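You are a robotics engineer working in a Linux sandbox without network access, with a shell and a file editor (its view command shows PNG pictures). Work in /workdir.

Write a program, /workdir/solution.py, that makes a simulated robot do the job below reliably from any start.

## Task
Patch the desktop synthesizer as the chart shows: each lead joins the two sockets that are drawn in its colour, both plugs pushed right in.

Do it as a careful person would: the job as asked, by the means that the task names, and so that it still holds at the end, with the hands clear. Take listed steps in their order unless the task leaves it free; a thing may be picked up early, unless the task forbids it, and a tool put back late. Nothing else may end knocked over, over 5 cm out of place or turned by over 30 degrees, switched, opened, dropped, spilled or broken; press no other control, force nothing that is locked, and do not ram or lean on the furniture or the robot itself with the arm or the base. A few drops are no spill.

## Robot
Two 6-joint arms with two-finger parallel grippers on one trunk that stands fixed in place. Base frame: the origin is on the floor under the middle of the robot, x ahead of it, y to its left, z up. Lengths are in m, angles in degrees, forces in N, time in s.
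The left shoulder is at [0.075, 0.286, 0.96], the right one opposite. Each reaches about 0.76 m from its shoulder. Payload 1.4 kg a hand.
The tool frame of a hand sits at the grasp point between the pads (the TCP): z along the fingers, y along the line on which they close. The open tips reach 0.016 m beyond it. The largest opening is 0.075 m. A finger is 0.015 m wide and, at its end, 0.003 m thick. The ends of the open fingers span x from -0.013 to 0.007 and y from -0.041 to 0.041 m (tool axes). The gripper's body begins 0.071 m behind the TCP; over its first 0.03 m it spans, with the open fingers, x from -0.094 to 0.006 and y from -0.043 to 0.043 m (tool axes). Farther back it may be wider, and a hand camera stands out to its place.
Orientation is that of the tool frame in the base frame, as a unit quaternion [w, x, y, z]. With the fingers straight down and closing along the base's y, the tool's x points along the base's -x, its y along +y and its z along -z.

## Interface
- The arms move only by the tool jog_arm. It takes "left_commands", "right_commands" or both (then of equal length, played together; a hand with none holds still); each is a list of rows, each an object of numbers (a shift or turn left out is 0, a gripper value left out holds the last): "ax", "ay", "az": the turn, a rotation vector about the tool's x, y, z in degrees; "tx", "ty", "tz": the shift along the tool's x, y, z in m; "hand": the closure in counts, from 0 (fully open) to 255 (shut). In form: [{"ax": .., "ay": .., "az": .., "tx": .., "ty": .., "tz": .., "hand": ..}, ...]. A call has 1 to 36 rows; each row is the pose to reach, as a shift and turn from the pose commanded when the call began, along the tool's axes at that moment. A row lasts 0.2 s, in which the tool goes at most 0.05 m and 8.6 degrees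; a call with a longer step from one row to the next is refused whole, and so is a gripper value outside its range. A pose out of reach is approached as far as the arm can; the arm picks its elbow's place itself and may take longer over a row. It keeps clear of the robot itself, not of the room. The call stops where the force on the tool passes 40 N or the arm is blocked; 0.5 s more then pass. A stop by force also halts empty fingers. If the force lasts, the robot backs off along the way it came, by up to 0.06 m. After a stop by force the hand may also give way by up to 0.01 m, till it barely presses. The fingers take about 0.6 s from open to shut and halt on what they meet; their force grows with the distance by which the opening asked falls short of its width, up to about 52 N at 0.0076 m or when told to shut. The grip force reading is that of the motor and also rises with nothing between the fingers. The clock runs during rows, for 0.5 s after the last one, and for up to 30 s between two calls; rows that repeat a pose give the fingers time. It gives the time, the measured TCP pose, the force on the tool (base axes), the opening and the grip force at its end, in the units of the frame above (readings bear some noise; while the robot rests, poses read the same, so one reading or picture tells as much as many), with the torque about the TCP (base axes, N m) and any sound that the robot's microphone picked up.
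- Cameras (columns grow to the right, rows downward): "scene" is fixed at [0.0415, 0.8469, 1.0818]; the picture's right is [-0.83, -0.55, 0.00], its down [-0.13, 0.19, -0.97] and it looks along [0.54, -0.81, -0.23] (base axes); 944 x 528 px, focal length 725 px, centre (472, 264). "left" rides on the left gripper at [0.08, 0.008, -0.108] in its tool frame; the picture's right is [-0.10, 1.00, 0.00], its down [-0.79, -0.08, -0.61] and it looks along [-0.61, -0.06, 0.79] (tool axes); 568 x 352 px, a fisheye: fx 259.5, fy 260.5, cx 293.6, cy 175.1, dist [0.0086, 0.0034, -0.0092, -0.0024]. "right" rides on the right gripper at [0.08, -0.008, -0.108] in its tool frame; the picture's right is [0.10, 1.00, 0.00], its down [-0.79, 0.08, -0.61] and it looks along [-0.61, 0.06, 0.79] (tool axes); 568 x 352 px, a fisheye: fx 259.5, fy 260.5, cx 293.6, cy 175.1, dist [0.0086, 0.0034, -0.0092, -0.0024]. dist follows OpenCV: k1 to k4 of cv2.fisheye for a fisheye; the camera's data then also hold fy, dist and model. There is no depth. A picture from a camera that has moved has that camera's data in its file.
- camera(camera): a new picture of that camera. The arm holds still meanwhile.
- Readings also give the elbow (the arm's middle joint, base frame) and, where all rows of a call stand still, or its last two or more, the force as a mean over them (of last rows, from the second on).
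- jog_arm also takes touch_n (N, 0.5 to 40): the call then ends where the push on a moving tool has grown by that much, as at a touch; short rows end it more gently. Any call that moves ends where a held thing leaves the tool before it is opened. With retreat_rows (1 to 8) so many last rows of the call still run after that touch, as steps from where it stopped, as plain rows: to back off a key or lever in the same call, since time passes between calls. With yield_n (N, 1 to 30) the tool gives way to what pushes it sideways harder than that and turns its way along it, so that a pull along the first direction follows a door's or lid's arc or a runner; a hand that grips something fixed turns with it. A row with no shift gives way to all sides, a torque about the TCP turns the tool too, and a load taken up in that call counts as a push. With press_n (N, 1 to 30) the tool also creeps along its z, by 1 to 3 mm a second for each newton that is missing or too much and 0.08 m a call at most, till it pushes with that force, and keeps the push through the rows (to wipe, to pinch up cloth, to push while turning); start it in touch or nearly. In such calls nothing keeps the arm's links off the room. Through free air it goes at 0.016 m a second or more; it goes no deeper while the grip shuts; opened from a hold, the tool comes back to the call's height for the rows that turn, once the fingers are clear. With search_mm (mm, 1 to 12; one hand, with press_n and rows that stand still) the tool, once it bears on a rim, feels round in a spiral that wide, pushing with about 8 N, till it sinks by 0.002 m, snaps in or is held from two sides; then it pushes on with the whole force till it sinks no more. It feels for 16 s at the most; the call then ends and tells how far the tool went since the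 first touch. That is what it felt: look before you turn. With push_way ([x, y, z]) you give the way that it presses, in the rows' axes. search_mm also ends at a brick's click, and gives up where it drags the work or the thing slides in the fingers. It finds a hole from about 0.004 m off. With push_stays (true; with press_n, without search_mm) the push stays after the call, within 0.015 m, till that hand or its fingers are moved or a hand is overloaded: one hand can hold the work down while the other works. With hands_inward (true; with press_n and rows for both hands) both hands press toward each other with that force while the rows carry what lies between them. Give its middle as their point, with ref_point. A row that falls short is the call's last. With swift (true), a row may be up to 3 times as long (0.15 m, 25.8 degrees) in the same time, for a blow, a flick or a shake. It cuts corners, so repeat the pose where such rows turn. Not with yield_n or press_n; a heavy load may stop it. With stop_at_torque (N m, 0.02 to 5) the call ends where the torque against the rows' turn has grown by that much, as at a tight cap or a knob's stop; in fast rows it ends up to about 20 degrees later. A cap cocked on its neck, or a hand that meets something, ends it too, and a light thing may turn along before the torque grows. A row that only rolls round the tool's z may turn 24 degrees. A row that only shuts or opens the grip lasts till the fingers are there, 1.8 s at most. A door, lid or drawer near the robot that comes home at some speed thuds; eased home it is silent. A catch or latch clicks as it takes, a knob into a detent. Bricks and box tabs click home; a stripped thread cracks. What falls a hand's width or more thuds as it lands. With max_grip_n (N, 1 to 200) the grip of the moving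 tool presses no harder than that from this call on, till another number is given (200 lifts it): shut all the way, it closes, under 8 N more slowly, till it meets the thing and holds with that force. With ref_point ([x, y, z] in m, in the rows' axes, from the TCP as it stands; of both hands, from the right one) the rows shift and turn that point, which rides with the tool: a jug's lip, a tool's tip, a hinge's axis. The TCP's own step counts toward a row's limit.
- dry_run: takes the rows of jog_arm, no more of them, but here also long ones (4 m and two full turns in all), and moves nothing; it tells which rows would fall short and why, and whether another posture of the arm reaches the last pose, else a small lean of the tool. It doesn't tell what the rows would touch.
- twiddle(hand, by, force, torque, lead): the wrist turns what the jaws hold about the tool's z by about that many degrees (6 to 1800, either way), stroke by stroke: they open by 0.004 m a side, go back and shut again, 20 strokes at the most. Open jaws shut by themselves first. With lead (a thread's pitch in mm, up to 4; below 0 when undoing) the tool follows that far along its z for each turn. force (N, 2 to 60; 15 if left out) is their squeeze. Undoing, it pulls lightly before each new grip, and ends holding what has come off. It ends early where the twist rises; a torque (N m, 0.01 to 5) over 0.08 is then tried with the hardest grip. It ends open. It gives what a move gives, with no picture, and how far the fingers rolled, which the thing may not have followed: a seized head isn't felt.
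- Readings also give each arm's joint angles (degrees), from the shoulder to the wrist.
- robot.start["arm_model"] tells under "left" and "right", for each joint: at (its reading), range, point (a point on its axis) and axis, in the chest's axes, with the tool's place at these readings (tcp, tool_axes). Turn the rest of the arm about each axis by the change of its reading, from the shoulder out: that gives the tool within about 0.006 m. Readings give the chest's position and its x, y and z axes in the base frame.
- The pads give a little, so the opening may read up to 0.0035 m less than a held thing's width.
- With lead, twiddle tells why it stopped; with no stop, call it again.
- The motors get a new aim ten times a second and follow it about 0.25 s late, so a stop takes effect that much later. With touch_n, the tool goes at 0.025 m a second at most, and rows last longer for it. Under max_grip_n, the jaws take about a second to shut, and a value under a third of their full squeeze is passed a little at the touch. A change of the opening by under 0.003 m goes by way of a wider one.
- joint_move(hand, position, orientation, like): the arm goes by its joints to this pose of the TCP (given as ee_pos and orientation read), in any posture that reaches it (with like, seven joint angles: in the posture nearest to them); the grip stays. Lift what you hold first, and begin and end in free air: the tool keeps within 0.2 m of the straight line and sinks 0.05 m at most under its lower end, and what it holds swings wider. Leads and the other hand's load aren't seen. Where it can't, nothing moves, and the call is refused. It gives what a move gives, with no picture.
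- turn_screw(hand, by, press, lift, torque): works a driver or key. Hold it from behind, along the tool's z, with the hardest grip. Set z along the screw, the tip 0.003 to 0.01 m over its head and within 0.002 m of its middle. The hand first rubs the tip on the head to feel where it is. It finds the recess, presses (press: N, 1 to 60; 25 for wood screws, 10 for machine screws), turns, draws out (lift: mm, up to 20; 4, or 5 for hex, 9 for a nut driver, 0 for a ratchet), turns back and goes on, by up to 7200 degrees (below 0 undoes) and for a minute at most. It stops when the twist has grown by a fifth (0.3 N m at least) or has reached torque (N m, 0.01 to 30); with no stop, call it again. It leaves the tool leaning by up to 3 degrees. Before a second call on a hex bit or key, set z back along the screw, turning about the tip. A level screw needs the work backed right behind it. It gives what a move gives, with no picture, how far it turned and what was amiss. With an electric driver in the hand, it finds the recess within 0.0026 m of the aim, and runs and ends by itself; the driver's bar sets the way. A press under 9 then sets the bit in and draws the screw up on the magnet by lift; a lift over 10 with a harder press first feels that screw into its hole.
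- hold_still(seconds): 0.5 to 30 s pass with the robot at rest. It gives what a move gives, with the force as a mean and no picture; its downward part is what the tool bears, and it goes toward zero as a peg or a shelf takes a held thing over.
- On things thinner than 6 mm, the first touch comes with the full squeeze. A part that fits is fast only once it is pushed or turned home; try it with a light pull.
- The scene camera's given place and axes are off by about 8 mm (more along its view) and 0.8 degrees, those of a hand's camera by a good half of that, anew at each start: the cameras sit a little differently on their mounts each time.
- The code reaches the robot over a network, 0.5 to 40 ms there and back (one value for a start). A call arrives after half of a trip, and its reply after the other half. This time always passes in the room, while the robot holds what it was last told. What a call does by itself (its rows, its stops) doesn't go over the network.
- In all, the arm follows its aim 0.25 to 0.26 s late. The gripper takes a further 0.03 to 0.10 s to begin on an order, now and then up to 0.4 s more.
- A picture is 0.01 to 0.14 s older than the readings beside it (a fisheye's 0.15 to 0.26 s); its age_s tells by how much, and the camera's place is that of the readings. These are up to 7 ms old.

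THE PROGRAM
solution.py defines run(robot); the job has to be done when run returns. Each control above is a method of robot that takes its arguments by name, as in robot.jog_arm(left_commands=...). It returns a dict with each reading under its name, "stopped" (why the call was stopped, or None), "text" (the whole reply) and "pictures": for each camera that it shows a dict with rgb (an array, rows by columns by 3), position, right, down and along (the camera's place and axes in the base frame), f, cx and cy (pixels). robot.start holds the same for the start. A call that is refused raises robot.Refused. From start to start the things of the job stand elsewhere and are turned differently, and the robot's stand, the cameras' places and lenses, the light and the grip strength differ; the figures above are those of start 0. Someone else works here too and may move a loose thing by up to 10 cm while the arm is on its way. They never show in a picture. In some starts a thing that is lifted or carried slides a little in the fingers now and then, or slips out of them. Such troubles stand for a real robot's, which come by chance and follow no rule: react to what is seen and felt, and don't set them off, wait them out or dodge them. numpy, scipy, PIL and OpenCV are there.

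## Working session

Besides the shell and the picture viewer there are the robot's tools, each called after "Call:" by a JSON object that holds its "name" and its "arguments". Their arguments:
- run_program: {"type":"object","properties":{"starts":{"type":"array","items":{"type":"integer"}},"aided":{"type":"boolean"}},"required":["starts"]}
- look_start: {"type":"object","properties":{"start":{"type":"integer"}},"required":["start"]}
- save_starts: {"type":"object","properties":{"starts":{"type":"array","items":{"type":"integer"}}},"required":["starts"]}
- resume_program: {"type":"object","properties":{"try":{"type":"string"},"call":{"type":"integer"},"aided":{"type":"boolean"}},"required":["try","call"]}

Start 0 reads:
t: 0.0
left_ee_pos: [0.2657, 0.0666, 0.9749]
left_orientation: [0.003, 0.003, 1.0, -0.001]
left_force: [0.0, -0.4, 0.1]
left_moment: [0.01, 0.0, 0.01]
left_opening: 0.075
left_finger_force: 0.1
left_joint angles: [43.2, 14.9, 0.0, 88.7, 76.0, 90.3, 43.0]
left_elbow: [0.1239, 0.2401, 1.215]
right_ee_pos: [0.3059, -0.2488, 1.0287]
right_orientation: [0.001, -0.001, 1.0, 0.003]
right_force: [-0.2, 0.0, 0.0]
right_moment: [-0.02, -0.02, -0.04]
right_opening: 0.075
right_finger_force: 0.0
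right_joint angles: [9.9, 5.6, 0.0, 87.7, 86.6, 89.7, 9.8]
right_elbow: [0.1049, -0.292, 1.223]
chest position: [-0.0001, -0.0, 0.96]
chest axes: [[1.0, -0.0004, 0.0], [0.0004, 1.0, 0.0], [0.0, 0.0, 1.0]]
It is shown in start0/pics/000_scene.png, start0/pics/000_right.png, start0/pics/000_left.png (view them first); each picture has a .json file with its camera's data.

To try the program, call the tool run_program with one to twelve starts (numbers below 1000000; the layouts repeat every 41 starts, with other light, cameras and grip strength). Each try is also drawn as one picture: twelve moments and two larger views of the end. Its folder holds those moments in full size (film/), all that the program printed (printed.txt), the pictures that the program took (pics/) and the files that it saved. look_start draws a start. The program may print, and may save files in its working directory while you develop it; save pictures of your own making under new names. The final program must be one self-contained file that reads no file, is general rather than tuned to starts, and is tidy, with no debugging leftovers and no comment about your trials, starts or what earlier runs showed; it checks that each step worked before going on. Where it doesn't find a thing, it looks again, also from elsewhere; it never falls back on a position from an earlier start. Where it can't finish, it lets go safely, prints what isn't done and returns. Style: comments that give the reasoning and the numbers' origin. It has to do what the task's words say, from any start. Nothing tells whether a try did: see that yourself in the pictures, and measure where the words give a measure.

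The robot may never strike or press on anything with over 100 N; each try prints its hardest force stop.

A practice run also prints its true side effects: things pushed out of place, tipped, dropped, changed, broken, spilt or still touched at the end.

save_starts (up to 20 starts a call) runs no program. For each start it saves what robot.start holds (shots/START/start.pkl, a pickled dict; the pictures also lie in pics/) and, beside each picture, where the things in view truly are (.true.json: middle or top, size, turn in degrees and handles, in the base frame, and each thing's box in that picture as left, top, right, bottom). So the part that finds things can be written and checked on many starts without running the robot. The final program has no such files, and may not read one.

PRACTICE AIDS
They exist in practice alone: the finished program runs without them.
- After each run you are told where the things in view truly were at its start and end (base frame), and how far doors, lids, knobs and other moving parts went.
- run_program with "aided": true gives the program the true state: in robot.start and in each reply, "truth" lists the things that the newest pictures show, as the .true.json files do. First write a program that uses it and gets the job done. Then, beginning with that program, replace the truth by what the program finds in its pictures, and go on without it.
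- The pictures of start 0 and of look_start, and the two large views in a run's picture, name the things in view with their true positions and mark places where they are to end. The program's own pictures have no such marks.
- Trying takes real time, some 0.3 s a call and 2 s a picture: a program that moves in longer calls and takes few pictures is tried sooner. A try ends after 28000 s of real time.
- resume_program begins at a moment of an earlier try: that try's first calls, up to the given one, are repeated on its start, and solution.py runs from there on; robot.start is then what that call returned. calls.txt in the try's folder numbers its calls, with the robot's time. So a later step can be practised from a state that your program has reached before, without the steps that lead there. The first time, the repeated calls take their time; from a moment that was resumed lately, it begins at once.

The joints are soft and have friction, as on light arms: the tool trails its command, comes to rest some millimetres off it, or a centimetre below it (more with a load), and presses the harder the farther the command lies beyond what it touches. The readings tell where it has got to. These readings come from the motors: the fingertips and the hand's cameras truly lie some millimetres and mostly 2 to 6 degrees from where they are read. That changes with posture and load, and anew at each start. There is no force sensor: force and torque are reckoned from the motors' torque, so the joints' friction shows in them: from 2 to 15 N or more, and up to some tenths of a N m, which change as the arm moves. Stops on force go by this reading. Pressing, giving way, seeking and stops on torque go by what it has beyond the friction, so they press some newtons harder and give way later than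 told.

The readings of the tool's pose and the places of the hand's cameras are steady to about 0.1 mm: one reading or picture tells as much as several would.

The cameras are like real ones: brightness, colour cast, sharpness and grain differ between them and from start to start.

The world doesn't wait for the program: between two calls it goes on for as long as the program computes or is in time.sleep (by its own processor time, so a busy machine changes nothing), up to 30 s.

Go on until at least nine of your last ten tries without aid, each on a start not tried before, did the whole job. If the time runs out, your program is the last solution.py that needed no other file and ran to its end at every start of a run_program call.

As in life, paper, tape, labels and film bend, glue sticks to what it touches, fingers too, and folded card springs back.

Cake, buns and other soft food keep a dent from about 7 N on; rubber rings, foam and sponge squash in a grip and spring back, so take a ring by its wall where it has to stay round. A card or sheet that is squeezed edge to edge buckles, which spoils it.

```bash
cd /workdir; ls -laR . | head -50; cat start0/pics/*.json; nproc; free -g; python3 -c "import cv2, scipy, numpy; print(cv2.__version__, scipy.__version__, numpy.__version__)"
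```

```text
.:
total 16
drwxr-xr-x  4 agent agent 4096 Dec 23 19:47 .
drwxr-xr-x 22 root  root  4096 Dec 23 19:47 ..
drwxr-xr-x  2 agent agent 4096 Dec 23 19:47 pics
drwxr-xr-x  3 agent agent 4096 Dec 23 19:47 start0

./pics:
total 8
drwxr-xr-x 2 agent agent 4096 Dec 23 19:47 .
drwxr-xr-x 4 agent agent 4096 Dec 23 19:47 ..

./start0:
total 12
drwxr-xr-x 3 agent agent 4096 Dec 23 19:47 .
drwxr-xr-x 4 agent agent 4096 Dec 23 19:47 ..
drwxr-xr-x 2 agent agent 4096 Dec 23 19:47 pics

./start0/pics:
total 1388
drwxr-xr-x 2 agent agent   4096 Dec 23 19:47 .
drwxr-xr-x 3 agent agent   4096 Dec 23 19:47 ..
-rw-r--r-- 1 agent agent    277 Jan  1  1970 000_left.json
-rw-r--r-- 1 agent agent 343465 Jan  1  1970 000_left.png
-rw-r--r-- 1 agent agent    276 Jan  1  1970 000_right.json
-rw-r--r-- 1 agent agent 322601 Jan  1  1970 000_right.png
-rw-r--r-- 1 agent agent    197 Jan  1  1970 000_scene.json
-rw-r--r-- 1 agent agent 729593 Jan  1  1970 000_scene.png
{"position": [0.1851, 0.0751, 1.0806], "right": [0.1028, 0.9947, -0.0001], "down": [0.7819, -0.0807, 0.6181], "along": [0.6149, -0.0636, -0.7861], "f": 259.5, "cx": 293.6, "cy": 175.1, "fy": 260.5, "dist": [0.0086, 0.0034, -0.0092, -0.0024], "model": "fisheye", "age_s": 0.195}{"position": [0.2269, -0.2584, 1.1361], "right": [-0.0984, 0.9952, 0.0056], "down": [0.7857, 0.0742, 0.6142], "along": [0.6108, 0.0648, -0.7891], "f": 259.5, "cx": 293.6, "cy": 175.1, "fy": 260.5, "dist": [0.0086, 0.0034, -0.0092, -0.0024], "model": "fisheye", "age_s": 0.188}{"position": [0.0415, 0.8469, 1.0818], "right": [-0.8343, -0.5514, 0.0], "down": [-0.1251, 0.1892, -0.9739], "along": [0.537, -0.8125, -0.2268], "f": 725.3, "cx": 472.0, "cy": 264.0, "age_s": 0.08}2
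               total        used        free      shared  buff/cache   available
Mem:               3           0           3           0           0           3
Swap:              0           0           0
4.12.0 1.16.1 2.3.5
```

View /workdir/start0/pics/000_scene.png

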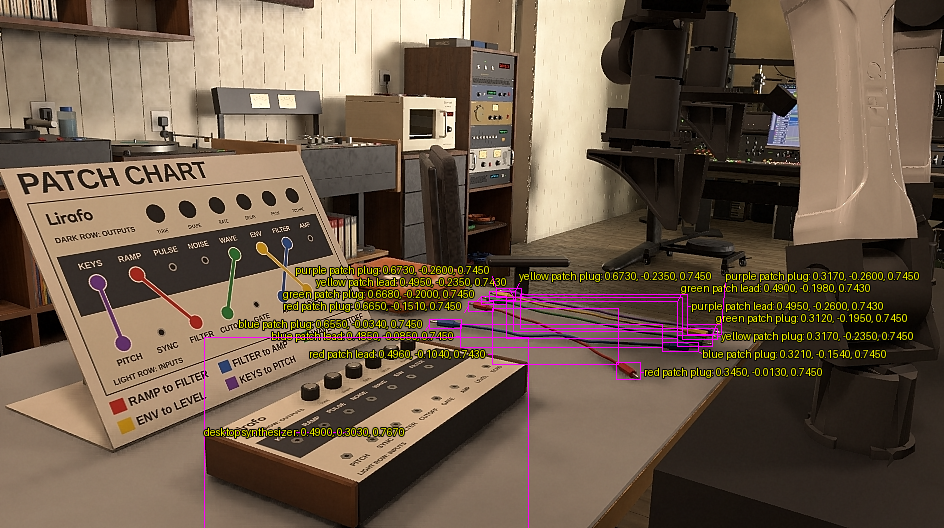

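View /workdir/start0/pics/000_right.png

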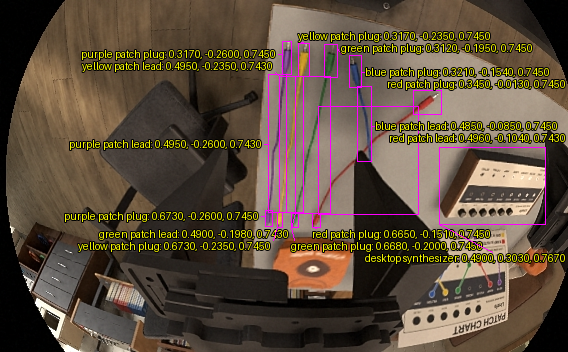

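View /workdir/start0/pics/000_left.png

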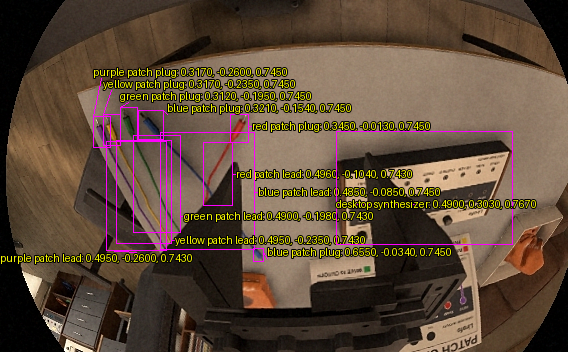

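Call:
{"name": "save_starts", "arguments": {"starts": [0,1,2,3,4,5,6,7,8,9,10,11,12,13,14,15,16,17,18,19]}}

```text
shots/0: start.pkl, pics/000_scene.true.json, pics/000_right.true.json, pics/000_left.true.json
shots/1: start.pkl, pics/000_scene.true.json, pics/000_right.true.json, pics/000_left.true.json
shots/2: start.pkl, pics/000_scene.true.json, pics/000_right.true.json, pics/000_left.true.json
shots/3: start.pkl, pics/000_scene.true.json, pics/000_right.true.json, pics/000_left.true.json
shots/4: start.pkl, pics/000_scene.true.json, pics/000_right.true.json, pics/000_left.true.json
shots/5: start.pkl, pics/000_scene.true.json, pics/000_right.true.json, pics/000_left.true.json
shots/6: start.pkl, pics/000_scene.true.json, pics/000_right.true.json, pics/000_left.true.json
shots/7: start.pkl, pics/000_scene.true.json, pics/000_right.true.json, pics/000_left.true.json
shots/8: start.pkl, pics/000_scene.true.json, pics/000_right.true.json, pics/000_left.true.json
shots/9: start.pkl, pics/000_scene.true.json, pics/000_right.true.json, pics/000_left.true.json
shots/10: start.pkl, pics/000_scene.true.json, pics/000_right.true.json, pics/000_left.true.json
shots/11: start.pkl, pics/000_scene.true.json, pics/000_right.true.json, pics/000_left.true.json
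shots/12: start.pkl, pics/000_scene.true.json, pics/000_right.true.json, pics/000_left.true.json
shots/13: start.pkl, pics/000_scene.true.json, pics/000_right.true.json, pics/000_left.true.json
shots/14: start.pkl, pics/000_scene.true.json, pics/000_right.true.json, pics/000_left.true.json
shots/15: start.pkl, pics/000_scene.true.json, pics/000_right.true.json, pics/000_left.true.json
shots/16: start.pkl, pics/000_scene.true.json, pics/000_right.true.json, pics/000_left.true.json
shots/17: start.pkl, pics/000_scene.true.json, pics/000_right.true.json, pics/000_left.true.json
shots/18: start.pkl, pics/000_scene.true.json, pics/000_right.true.json, pics/000_left.true.json
shots/19: start.pkl, pics/000_scene.true.json, pics/000_right.true.json, pics/000_left.true.json
```

```bash
cd /workdir; ls -R shots | head -40; cat shots/0/pics/*scene*.true.json
```

```text
shots:
0
1
10
11
12
13
14
15
16
17
18
19
2
3
4
5
6
7
8
9

shots/0:
pics
start.pkl

shots/0/pics:
000_left.json
000_left.png
000_left.true.json
000_right.json
000_right.png
000_right.true.json
000_scene.json
000_scene.png
000_scene.true.json

shots/1:
pics
start.pkl
{"time_s": 0.0, "things": [{"name": "red patch lead", "centre": [0.496, -0.104, 0.743], "corners": [[0.641, -0.15, 0.745], [0.641, -0.15, 0.745], [0.364, -0.028, 0.745], [0.364, -0.028, 0.745]], "top_z": 0.746, "box": [492, 308, 618, 364]}, {"name": "red patch plug", "centre": [0.345, -0.013, 0.745], "size": [0.011, 0.011, 0.052], "yaw": -125.0, "tilt": 90, "foot_top_z": [0.74, 0.751], "box": [616, 362, 640, 379]}, {"name": "red patch plug", "centre": [0.665, -0.151, 0.745], "size": [0.011, 0.011, 0.052], "yaw": 89.0, "tilt": 90, "foot_top_z": [0.74, 0.751], "box": [468, 301, 493, 311]}, {"name": "blue patch lead", "centre": [0.485, -0.085, 0.745], "corners":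 [[0.343, -0.144, 0.745], [0.632, -0.041, 0.745], [0.632, -0.041, 0.745], [0.343, -0.144, 0.745]], "top_z": 0.749, "box": [460, 324, 662, 347]}, {"name": "blue patch plug", "centre": [0.321, -0.154, 0.745], "size": [0.011, 0.011, 0.052], "yaw": 115.0, "tilt": 90, "foot_top_z": [0.74, 0.751], "box": [662, 342, 698, 351]}, {"name": "blue patch plug", "centre": [0.655, -0.034, 0.745], "size": [0.011, 0.011, 0.052], "yaw": 106.0, "tilt": 90, "foot_top_z": [0.74, 0.751], "box": [429, 319, 461, 328]}, {"name": "green patch lead", "centre": [0.49, -0.198, 0.743], "corners": [[0.336, -0.196, 0.745], [0.644, -0.2, 0.745], [0.644, -0.2, 0.745], [0.336, -0.196, 0.745]], "top_z": 0.746, "box": [506, 301, 677, 338]}, {"name": "green patch plug", "centre": [0.312, -0.195, 0.745], "size": [0.011, 0.011, 0.052], "yaw": -86.0, "tilt": 90, "foot_top_z": [0.74, 0.751], "box": [677, 335, 712, 346]}, {"name": "green patch plug", "centre": [0.668, -0.2, 0.745], "size": [0.011, 0.011, 0.052], "yaw": 92.0, "tilt": 90, "foot_top_z": [0.74, 0.751], "box": [481, 296, 506, 304]}, {"name": "yellow patch lead", "centre": [0.495, -0.235, 0.743], "corners": [[0.341, -0.235, 0.745], [0.649, -0.235, 0.745], [0.649, -0.235, 0.745], [0.341, -0.235, 0.745]], "top_z": 0.746, "box": [513, 297, 682, 331]}, {"name": "yellow patch plug", "centre": [0.317, -0.235, 0.745], "size": [0.011, 0.011, 0.052], "yaw": -84.0, "tilt": 90, "foot_top_z": [0.74, 0.751], "box": [682, 328, 717, 339]}, {"name": "yellow patch plug", "centre": [0.673, -0.235, 0.745], "size": [0.011, 0.011, 0.052], "yaw": 95.0, "tilt": 90, "foot_top_z": [0.74, 0.751], "box": [489, 291, 515, 300]}, {"name": "purple patch lead", "centre": [0.495, -0.26, 0.743], "corners": [[0.341, -0.26, 0.745], [0.649, -0.26, 0.745], [0.649, -0.26, 0.745], [0.341, -0.26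, 0.745]], "top_z": 0.746, "box": [520, 294, 687, 328]}, {"name": "purple patch plug", "centre": [0.317, -0.26, 0.745], "size": [0.011, 0.011, 0.052], "yaw": -84.0, "tilt": 90, "foot_top_z": [0.74, 0.751], "box": [687, 324, 721, 334]}, {"name": "purple patch plug", "centre": [0.673, -0.26, 0.745], "size": [0.011, 0.011, 0.052], "yaw": 95.0, "tilt": 90, "foot_top_z": [0.74, 0.751], "box": [496, 288, 521, 297]}, {"name": "desktop synthesizer", "centre": [0.49, 0.303, 0.767], "size": [0.336, 0.17, 0.055], "yaw": -86.0, "tilt": 0, "foot_top_z": [0.74, 0.795], "box": [204, 337, 528, 528]}]}
```

Call:
{"name": "save_starts", "arguments": {"starts": [20,21,22,23,24,25,26,27,28,29,30,31,32,33,34,35,36,37,38,39]}}

```text
shots/20: start.pkl, pics/000_scene.true.json, pics/000_right.true.json, pics/000_left.true.json
shots/21: start.pkl, pics/000_scene.true.json, pics/000_right.true.json, pics/000_left.true.json
shots/22: start.pkl, pics/000_scene.true.json, pics/000_right.true.json, pics/000_left.true.json
shots/23: start.pkl, pics/000_scene.true.json, pics/000_right.true.json, pics/000_left.true.json
shots/24: start.pkl, pics/000_scene.true.json, pics/000_right.true.json, pics/000_left.true.json
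shots/25: start.pkl, pics/000_scene.true.json, pics/000_right.true.json, pics/000_left.true.json
shots/26: start.pkl, pics/000_scene.true.json, pics/000_right.true.json, pics/000_left.true.json
shots/27: start.pkl, pics/000_scene.true.json, pics/000_right.true.json, pics/000_left.true.json
shots/28: start.pkl, pics/000_scene.true.json, pics/000_right.true.json, pics/000_left.true.json
shots/29: start.pkl, pics/000_scene.true.json, pics/000_right.true.json, pics/000_left.true.json
shots/30: start.pkl, pics/000_scene.true.json, pics/000_right.true.json, pics/000_left.true.json
shots/31: start.pkl, pics/000_scene.true.json, pics/000_right.true.json, pics/000_left.true.json
shots/32: start.pkl, pics/000_scene.true.json, pics/000_right.true.json, pics/000_left.true.json
shots/33: start.pkl, pics/000_scene.true.json, pics/000_right.true.json, pics/000_left.true.json
shots/34: start.pkl, pics/000_scene.true.json, pics/000_right.true.json, pics/000_left.true.json
shots/35: start.pkl, pics/000_scene.true.json, pics/000_right.true.json, pics/000_left.true.json
shots/36: start.pkl, pics/000_scene.true.json, pics/000_right.true.json, pics/000_left.true.json
shots/37: start.pkl, pics/000_scene.true.json, pics/000_right.true.json, pics/000_left.true.json
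shots/38: start.pkl, pics/000_scene.true.json, pics/000_right.true.json, pics/000_left.true.json
shots/39: start.pkl, pics/000_scene.true.json, pics/000_right.true.json, pics/000_left.true.json
```

```bash
cd /workdir; python3 -c "
import pickle
s=pickle.load(open('shots/0/start.pkl','rb'))
for k,v in s.items():
    if k=='pictures':
        for c,p in v.items(): print(c,{a:(b.shape if hasattr(b,'shape') and b.ndim==3 else b) for a,b in p.items()})
    else: print(k,':',v)
"
mkdir -p tmp
python3 -c "
import cv2,numpy as np
for b in range(0,20,4):
    ims=[cv2.imread(f'shots/{i}/pics/000_scene.png') for i in range(b,b+4)]
    for i,im in enumerate(ims): cv2.putText(im,str(b+i),(10,30),0,1,(0,255,255),2)
    cv2.imwrite(f'tmp/sc{b}.png',np.vstack([np.hstack(ims[:2]),np.hstack(ims[2:])]))
"
```

```text
stopped : None
text : t: 0.0
left_ee_pos: [0.2657, 0.0666, 0.9749]
left_orientation: [0.003, 0.003, 1.0, -0.001]
left_force: [0.0, -0.4, 0.1]
left_moment: [0.01, 0.0, 0.01]
left_opening: 0.075
left_finger_force: 0.1
left_joint angles: [43.2, 14.9, 0.0, 88.7, 76.0, 90.3, 43.0]
left_elbow: [0.1239, 0.2401, 1.215]
right_ee_pos: [0.3059, -0.2488, 1.0287]
right_orientation: [0.001, -0.001, 1.0, 0.003]
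right_force: [-0.2, 0.0, 0.0]
right_moment: [-0.02, -0.02, -0.04]
right_opening: 0.075
right_finger_force: 0.0
right_joint angles: [9.9, 5.6, 0.0, 87.7, 86.6, 89.7, 9.8]
right_elbow: [0.1049, -0.292, 1.223]
chest position: [-0.0001, -0.0, 0.96]
chest axes: [[1.0, -0.0004, 0.0], [0.0004, 1.0, 0.0], [0.0, 0.0, 1.0]]
t : 0.0
left_ee_pos : [0.2657, 0.0666, 0.9749]
left_orientation : [0.003, 0.003, 1.0, -0.001]
left_force : [0.0, -0.4, 0.1]
left_moment : [0.01, 0.0, 0.01]
left_opening : 0.075
left_finger_force : 0.1
left_joint angles : [43.2, 14.9, 0.0, 88.7, 76.0, 90.3, 43.0]
left_elbow : [0.1239, 0.2401, 1.215]
right_ee_pos : [0.3059, -0.2488, 1.0287]
right_orientation : [0.001, -0.001, 1.0, 0.003]
right_force : [-0.2, 0.0, 0.0]
right_moment : [-0.02, -0.02, -0.04]
right_opening : 0.075
right_finger_force : 0.0
right_joint angles : [9.9, 5.6, 0.0, 87.7, 86.6, 89.7, 9.8]
right_elbow : [0.1049, -0.292, 1.223]
chest position : [-0.0001, -0.0, 0.96]
chest axes : [[1.0, -0.0004, 0.0], [0.0004, 1.0, 0.0], [0.0, 0.0, 1.0]]
scene {'position': array([0.0415, 0.8469, 1.0818]), 'right': array([-0.8343, -0.5514,  0.    ]), 'down': array([-0.1251,  0.1892, -0.9739]), 'along': array([ 0.537 , -0.8125, -0.2268]), 'f': 725.3, 'cx': 472.0, 'cy': 264.0, 'age_s': 0.08, 'rgb': (528, 944, 3)}
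right {'position': array([ 0.2269, -0.2584,  1.1361]), 'right': array([-0.0984,  0.9952,  0.0056]), 'down': array([0.7857, 0.0742, 0.6142]), 'along': array([ 0.6108,  0.0648, -0.7891]), 'f': 259.5, 'cx': 293.6, 'cy': 175.1, 'fy': 260.5, 'dist': array([ 0.0086,  0.0034, -0.0092, -0.0024]), 'model': 'fisheye', 'age_s': 0.188, 'rgb': (352, 568, 3)}
left {'position': array([0.1851, 0.0751, 1.0806]), 'right': array([ 1.028e-01,  9.947e-01, -1.000e-04]), 'down': array([ 0.7819, -0.0807,  0.6181]), 'along': array([ 0.6149, -0.0636, -0.7861]), 'f': 259.5, 'cx': 293.6, 'cy': 175.1, 'fy': 260.5, 'dist': array([ 0.0086,  0.0034, -0.0092, -0.0024]), 'model': 'fisheye', 'age_s': 0.195, 'rgb': (352, 568, 3)}
arm_model : {'left': {'at': [43.22, 14.93, 0.0, 88.73, 75.98, 90.26, 42.98], 'range': [[-148.0, 173.0], [-88.0, 118.0], [0.0, 0.0], [2.0, 175.0], [-88.0, 88.0], [2.0, 178.0], [-118.0, 118.0]], 'point': [[0.06, 0.3, -0.0409], [0.0746, 0.2863, 0.0], [0.0746, 0.2863, 0.0], [0.1241, 0.2397, 0.2551], [0.3079, 0.067, 0.2555], [0.3371, 0.0396, 0.1818], [0.3086, 0.0666, 0.1462]], 'axis': [[0.0, 0.0, -1.0], [0.6848, 0.7287, 0.0], [0.0, 0.0, 0.0], [0.6848, 0.7287, 0.0], [0.6848, 0.7287, 0.0], [0.7287, -0.6848, 0.0063], [-0.0077, 0.001, 1.0]], 'slides': [False, False, False, False, False, False, False], 'tcp': [0.2656, 0.0667, 0.0149], 'tool_axes': [[-1.0, 0.0041, -0.0077], [0.0041, 1.0, -0.001], [0.0077, -0.001, -1.0]]}, 'right': {'at': [9.89, 5.57, 0.0, 87.65, 86.61, 89.71, 9.79], 'range': [[-148.0, 173.0], [-88.0, 118.0], [0.0, 0.0], [2.0, 175.0], [-88.0, 88.0], [2.0, 178.0], [-118.0, 118.0]], 'point': [[0.06, -0.3, -0.0409], [0.0797, -0.2965, 0.0], [0.0797, -0.2965, 0.0], [0.105, -0.2921, 0.2628], [0.3493, -0.2495, 0.3089], [0.3884, -0.2427, 0.235], [0.3495, -0.2493, 0.1996]], 'axis': [[0.0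, 0.0, 1.0], [-0.1718, 0.9851, 0.0], [0.0, 0.0, 0.0], [-0.1718, 0.9851, 0.0], [-0.1718, 0.9851, 0.0], [-0.9851, -0.1718, -0.003], [0.002, 0.0055, -1.0]], 'slides': [False, False, False, False, False, False, False], 'tcp': [0.3058, -0.2487, 0.0685], 'tool_axes': [[-1.0, -0.0018, -0.002], [-0.0018, 1.0, 0.0055], [0.002, 0.0055, -1.0]]}}
```

View /workdir/tmp/sc0.png

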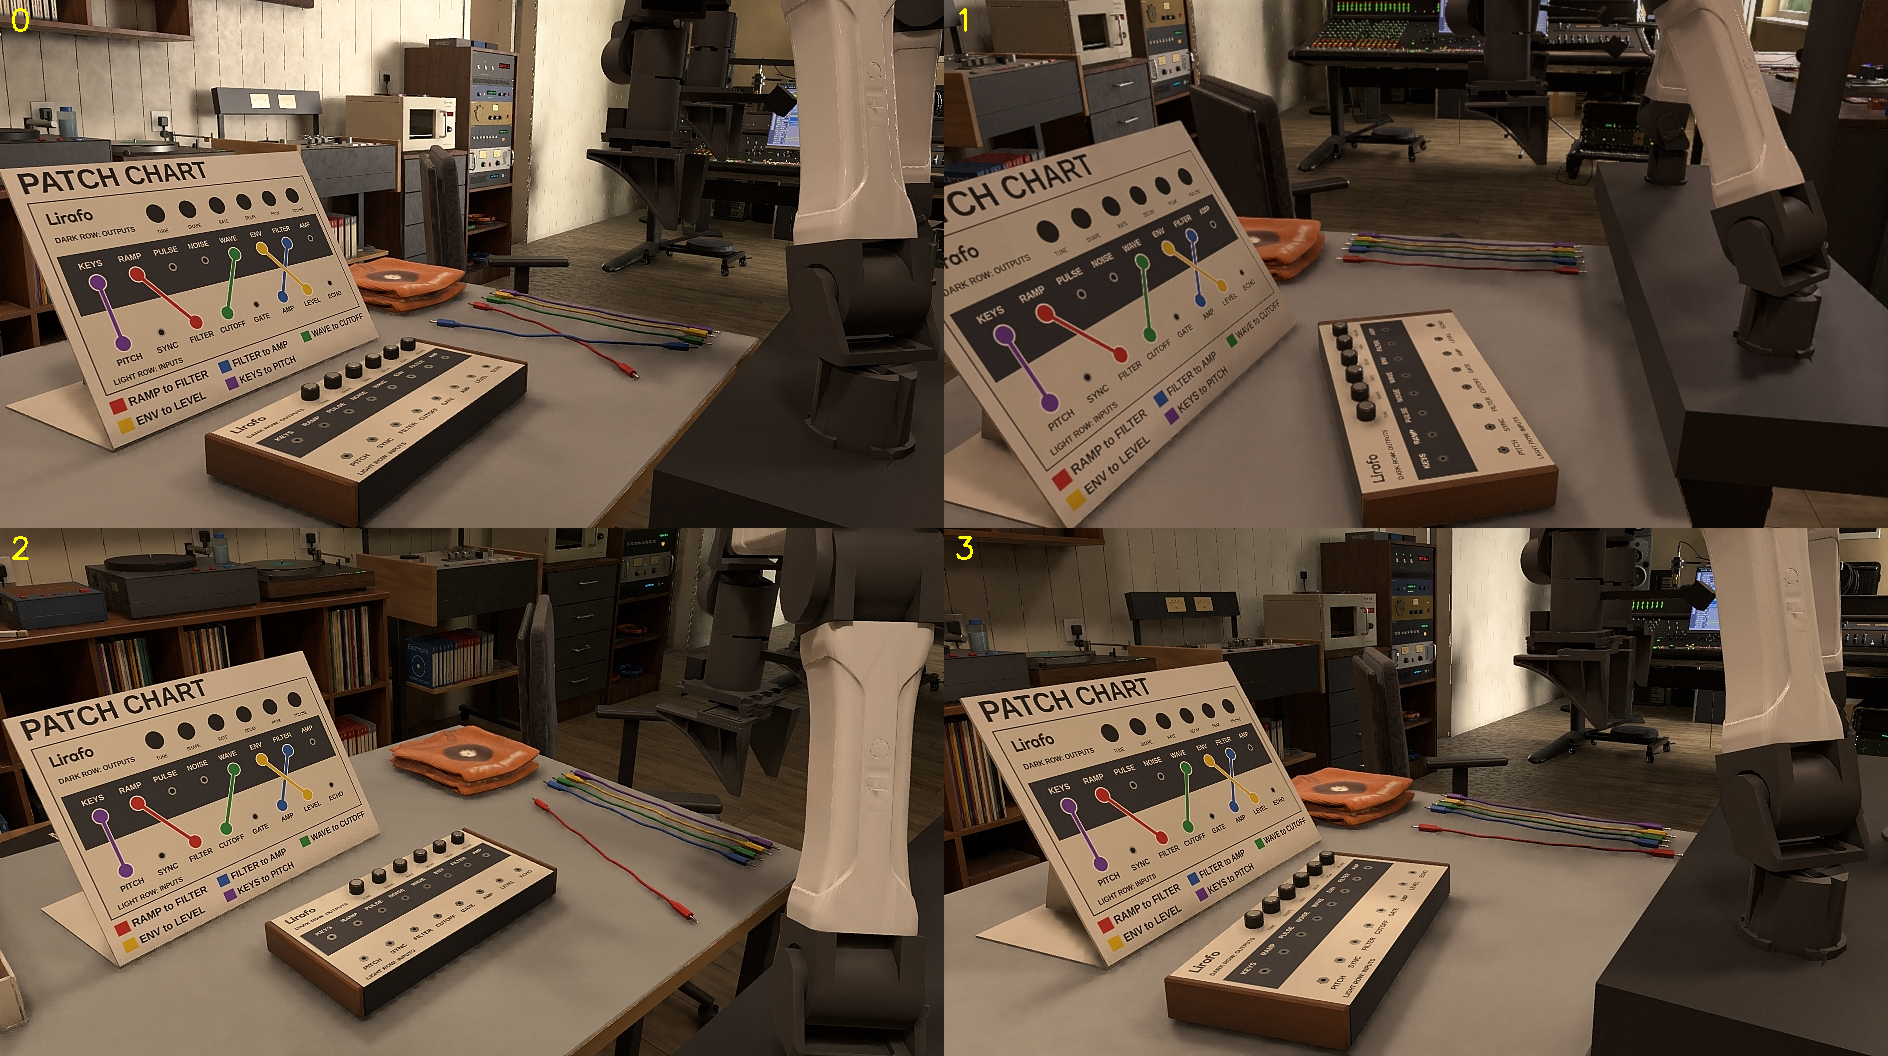

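View /workdir/tmp/sc4.png

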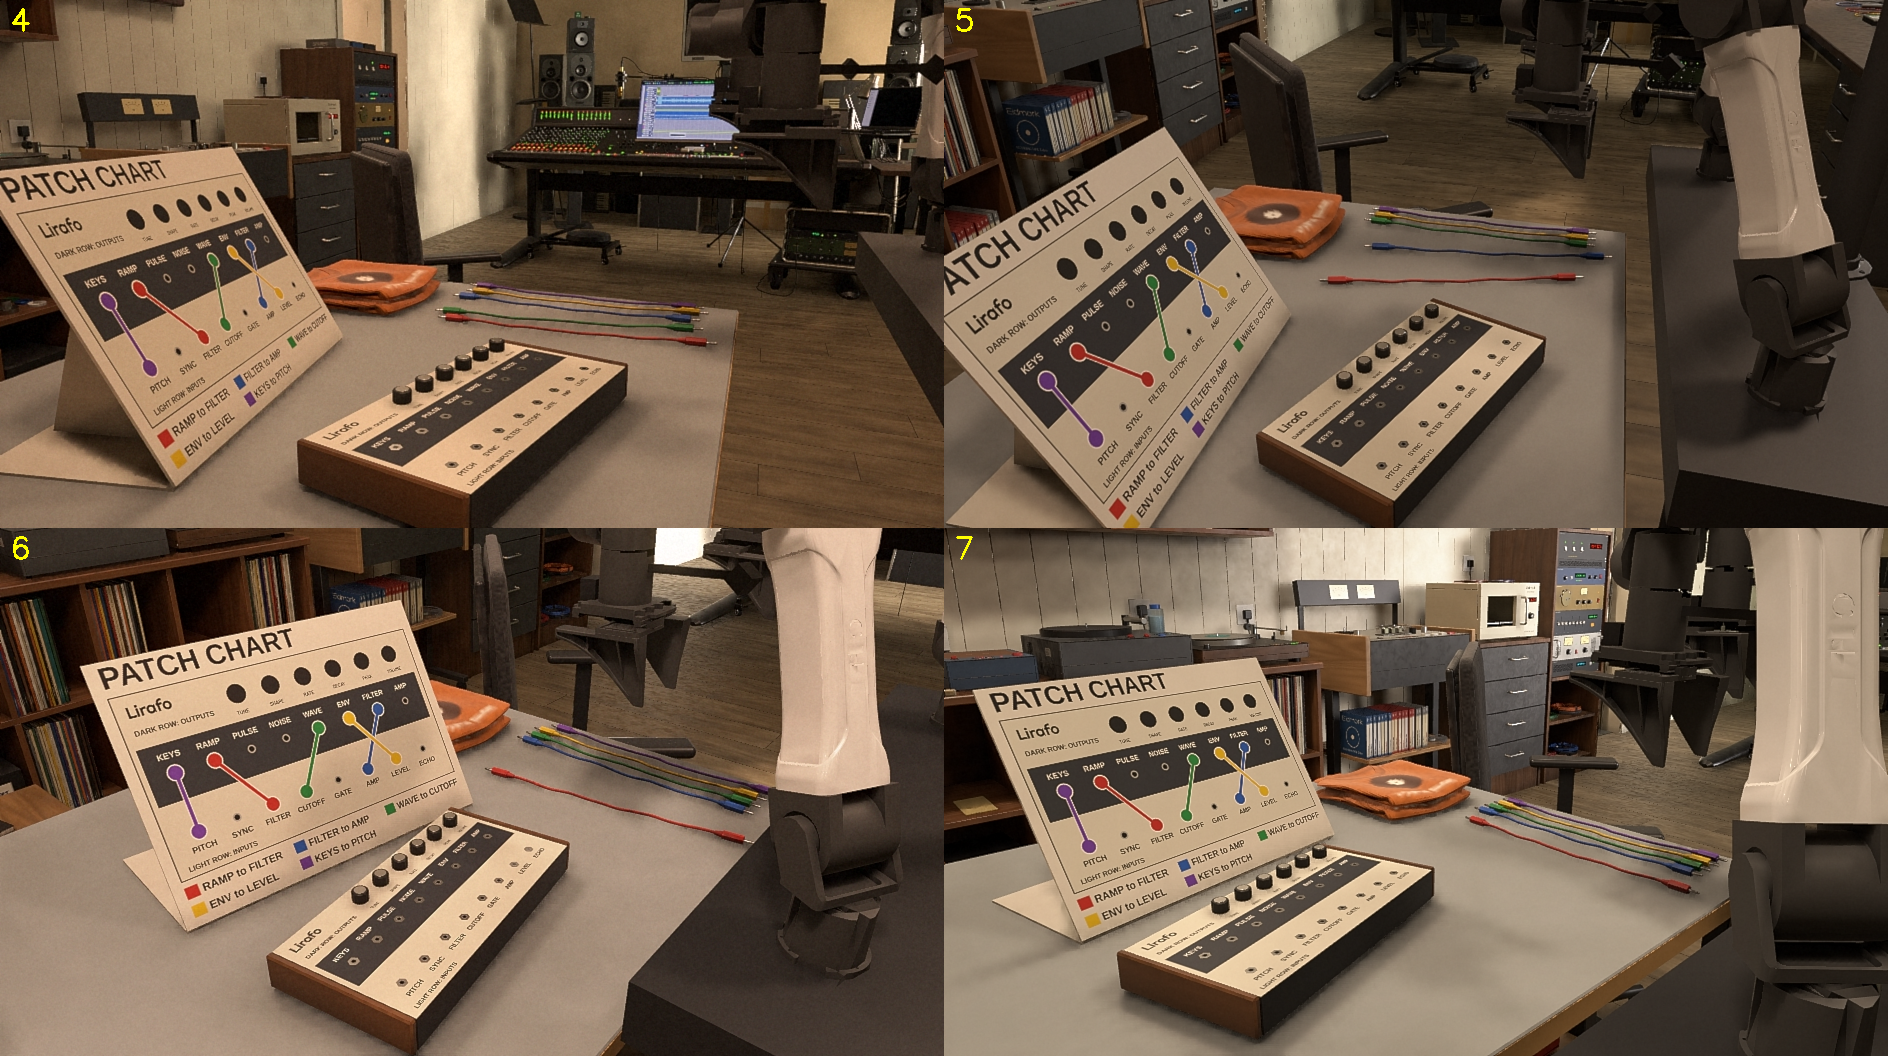

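Call:
{"name": "save_starts", "arguments": {"starts": [40,41,42,43]}}

```text
shots/40: start.pkl, pics/000_scene.true.json, pics/000_right.true.json, pics/000_left.true.json
shots/41: start.pkl, pics/000_scene.true.json, pics/000_right.true.json, pics/000_left.true.json
shots/42: start.pkl, pics/000_scene.true.json, pics/000_right.true.json, pics/000_left.true.json
shots/43: start.pkl, pics/000_scene.true.json, pics/000_right.true.json, pics/000_left.true.json
```

```bash
cd /workdir; python3 -c "
import cv2,numpy as np,json,pickle
ims=[cv2.resize(cv2.imread(f'shots/{i}/pics/000_scene.png'),None,fx=.34,fy=.34,interpolation=cv2.INTER_AREA) for i in range(8,44)]
for i,im in enumerate(ims): cv2.putText(im,str(8+i),(10,30),0,1,(0,255,255),2)
cv2.imwrite('tmp/all.png',np.vstack([np.hstack(ims[r*6:r*6+6]) for r in range(6)]))
for i in range(44):
    T={}
    for c in ['scene','left','right']:
        for t in json.load(open(f'shots/{i}/pics/000_{c}.true.json'))['things']:
            T[(t['name'],tuple(t['centre']))]=t
    s=pickle.load(open(f'shots/{i}/start.pkl','rb'))
    sy=[t for t in T.values() if 'synth' in t['name']][0]
    o=f'{i:2d} sy {sy[\"centre\"]} {sy[\"yaw\"]:.0f} ch{s[\"chest position\"][2]:.2f} '
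    for col in ['red','blue','green','yellow','purple']:
        P=sorted([t['centre'] for t in T.values() if t['name']==col+' patch plug'])
        o+=col[0]+':'+' '.join(f'{p[0]*100:.0f},{p[1]*100:.0f}' for p in P)+' '
    print(o, set(t['name'] for t in T.values() if 'patch' not in t['name'] and 'synth' not in t['name']) or '')
"
```

```text
 0 sy [0.49, 0.303, 0.767] -86 ch0.96 r:34,-1 66,-15 b:32,-15 66,-3 g:31,-20 67,-20 y:32,-24 67,-24 p:32,-26 67,-26  
 1 sy [0.396, 0.298, 0.767] -68 ch0.96 r:22,-14 57,-14 b:22,-18 57,-18 g:22,-21 57,-21 y:22,-24 57,-24 p:22,-26 57,-26  
 2 sy [0.558, 0.255, 0.767] -86 ch0.96 r:35,-1 69,-11 b:37,-18 72,-18 g:37,-21 72,-21 y:37,-24 72,-24 p:37,-26 72,-26  
 3 sy [0.479, 0.301, 0.767] -76 ch0.96 r:24,-15 59,-9 b:27,-18 62,-18 g:27,-21 62,-21 y:27,-24 62,-24 p:28,-27 64,-27  
 4 sy [0.558, 0.303, 0.767] -101 ch0.96 r:39,-8 74,-6 b:42,-18 77,-18 g:41,-14 76,-9 y:41,-23 76,-22 p:42,-26 77,-27  
 5 sy [0.427, 0.277, 0.767] -109 ch0.96 r:28,-9 62,2 b:24,-17 59,-11 g:27,-21 62,-21 y:27,-24 62,-24 p:27,-26 62,-26  
 6 sy [0.423, 0.37, 0.767] -81 ch0.96 r:24,-1 59,4 b:27,-8 62,-8 g:27,-11 62,-11 y:27,-14 62,-14 p:25,-16 61,-16  
 7 sy [0.569, 0.305, 0.767] -72 ch0.96 r:34,-13 70,-14 b:37,-18 72,-18 g:37,-21 72,-21 y:37,-24 72,-24 p:37,-26 72,-26  
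 8 sy [0.519, 0.236, 0.767] -75 ch0.96 r:28,-7 64,-5 b:32,-14 67,-8 g:28,-18 64,-14 y:32,-24 67,-24 p:32,-26 67,-26  
 9 sy [0.541, 0.28, 0.767] -87 ch0.96 r:31,-6 66,-14 b:30,-18 66,-18 g:28,-21 64,-21 y:32,-24 67,-24 p:32,-26 67,-26  
10 sy [0.442, 0.421, 0.767] -85 ch0.96 r:24,-3 59,5 b:26,-8 62,-4 g:24,3 60,1 y:26,-11 61,-13 p:24,-17 59,-16  
11 sy [0.554, 0.209, 0.767] -81 ch0.96 r:37,-13 72,-22 b:35,-20 71,-16 g:37,-31 72,-31 y:37,-34 72,-34 p:37,-36 72,-36  
12 sy [0.455, 0.43, 0.767] -103 ch0.96 r:26,-2 61,2 b:27,-8 62,-8 g:27,-11 62,-11 y:27,-14 62,-14 p:27,-16 62,-16  
13 sy [0.515, 0.252, 0.767] -85 ch0.96 r:36,-4 71,-13 b:35,-15 71,-18 g:37,-21 72,-21 y:37,-24 72,-24 p:37,-26 72,-26  
14 sy [0.565, 0.282, 0.767] -102 ch0.96 r:34,-13 70,-14 b:37,-18 72,-18 g:37,-21 72,-21 y:37,-24 72,-24 p:36,-26 72,-26  
15 sy [0.403, 0.292, 0.767] -103 ch0.96 r:27,-6 62,-13 b:26,-17 62,-18 g:27,-21 62,-21 y:27,-24 62,-24 p:27,-26 62,-26  
16 sy [0.527, 0.325, 0.767] -107 ch0.96 r:33,-8 69,-8 b:34,-4 69,-3 g:36,-15 72,-16 y:37,-18 72,-18 p:37,-21 72,-21  
17 sy [0.533, 0.271, 0.767] -95 ch0.96 r:34,-12 70,-16 b:34,-21 69,-19 g:36,-25 72,-25 y:37,-28 72,-28 p:34,-32 70,-32  
18 sy [0.441, 0.276, 0.767] -98 ch0.96 r:26,-13 61,-18 b:27,-24 62,-24 g:27,-26 62,-26 y:27,-28 62,-28 p:27,-31 62,-31  
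19 sy [0.453, 0.337, 0.767] -102 ch0.96 r:24,2 59,4 b:26,-4 62,-8 g:27,-11 62,-11 y:27,-14 62,-14 p:27,-16 62,-16  
20 sy [0.438, 0.303, 0.767] -77 ch0.96 r:27,-6 62,-7 b:24,-13 60,-14 g:27,-21 62,-21 y:27,-24 62,-24 p:27,-26 62,-26  
21 sy [0.538, 0.307, 0.767] -78 ch0.96 r:34,-15 67,-3 b:37,-18 72,-18 g:37,-21 72,-21 y:37,-24 72,-24 p:37,-26 72,-26  
22 sy [0.48, 0.411, 0.767] -90 ch0.96 r:29,1 65,-2 b:32,-8 67,-8 g:32,-11 67,-11 y:32,-14 67,-14 p:32,-16 67,-16  
23 sy [0.526, 0.203, 0.767] -77 ch0.96 r:34,-20 70,-18 b:34,-17 69,-10 g:37,-26 72,-26 y:37,-28 72,-28 p:37,-31 72,-31  
24 sy [0.502, 0.296, 0.767] -83 ch0.96 r:30,-4 65,1 b:29,-12 65,-13 g:29,-9 64,-8 y:32,-18 67,-18 p:32,-21 67,-21  
25 sy [0.558, 0.304, 0.767] -67 ch0.96 r:38,-2 74,3 b:41,-8 77,-8 g:42,-16 77,-16 y:42,-18 77,-18 p:42,-21 77,-21  Traceback (most recent call last):
  File "<string>", line 12, in <module>
    sy=[t for t in T.values() if 'synth' in t['name']][0]
       ~~~~~~~~~~~~~~~~~~~~~~~~~~~~~~~~~~~~~~~~~~~~~~~^^^
IndexError: list index out of range
```

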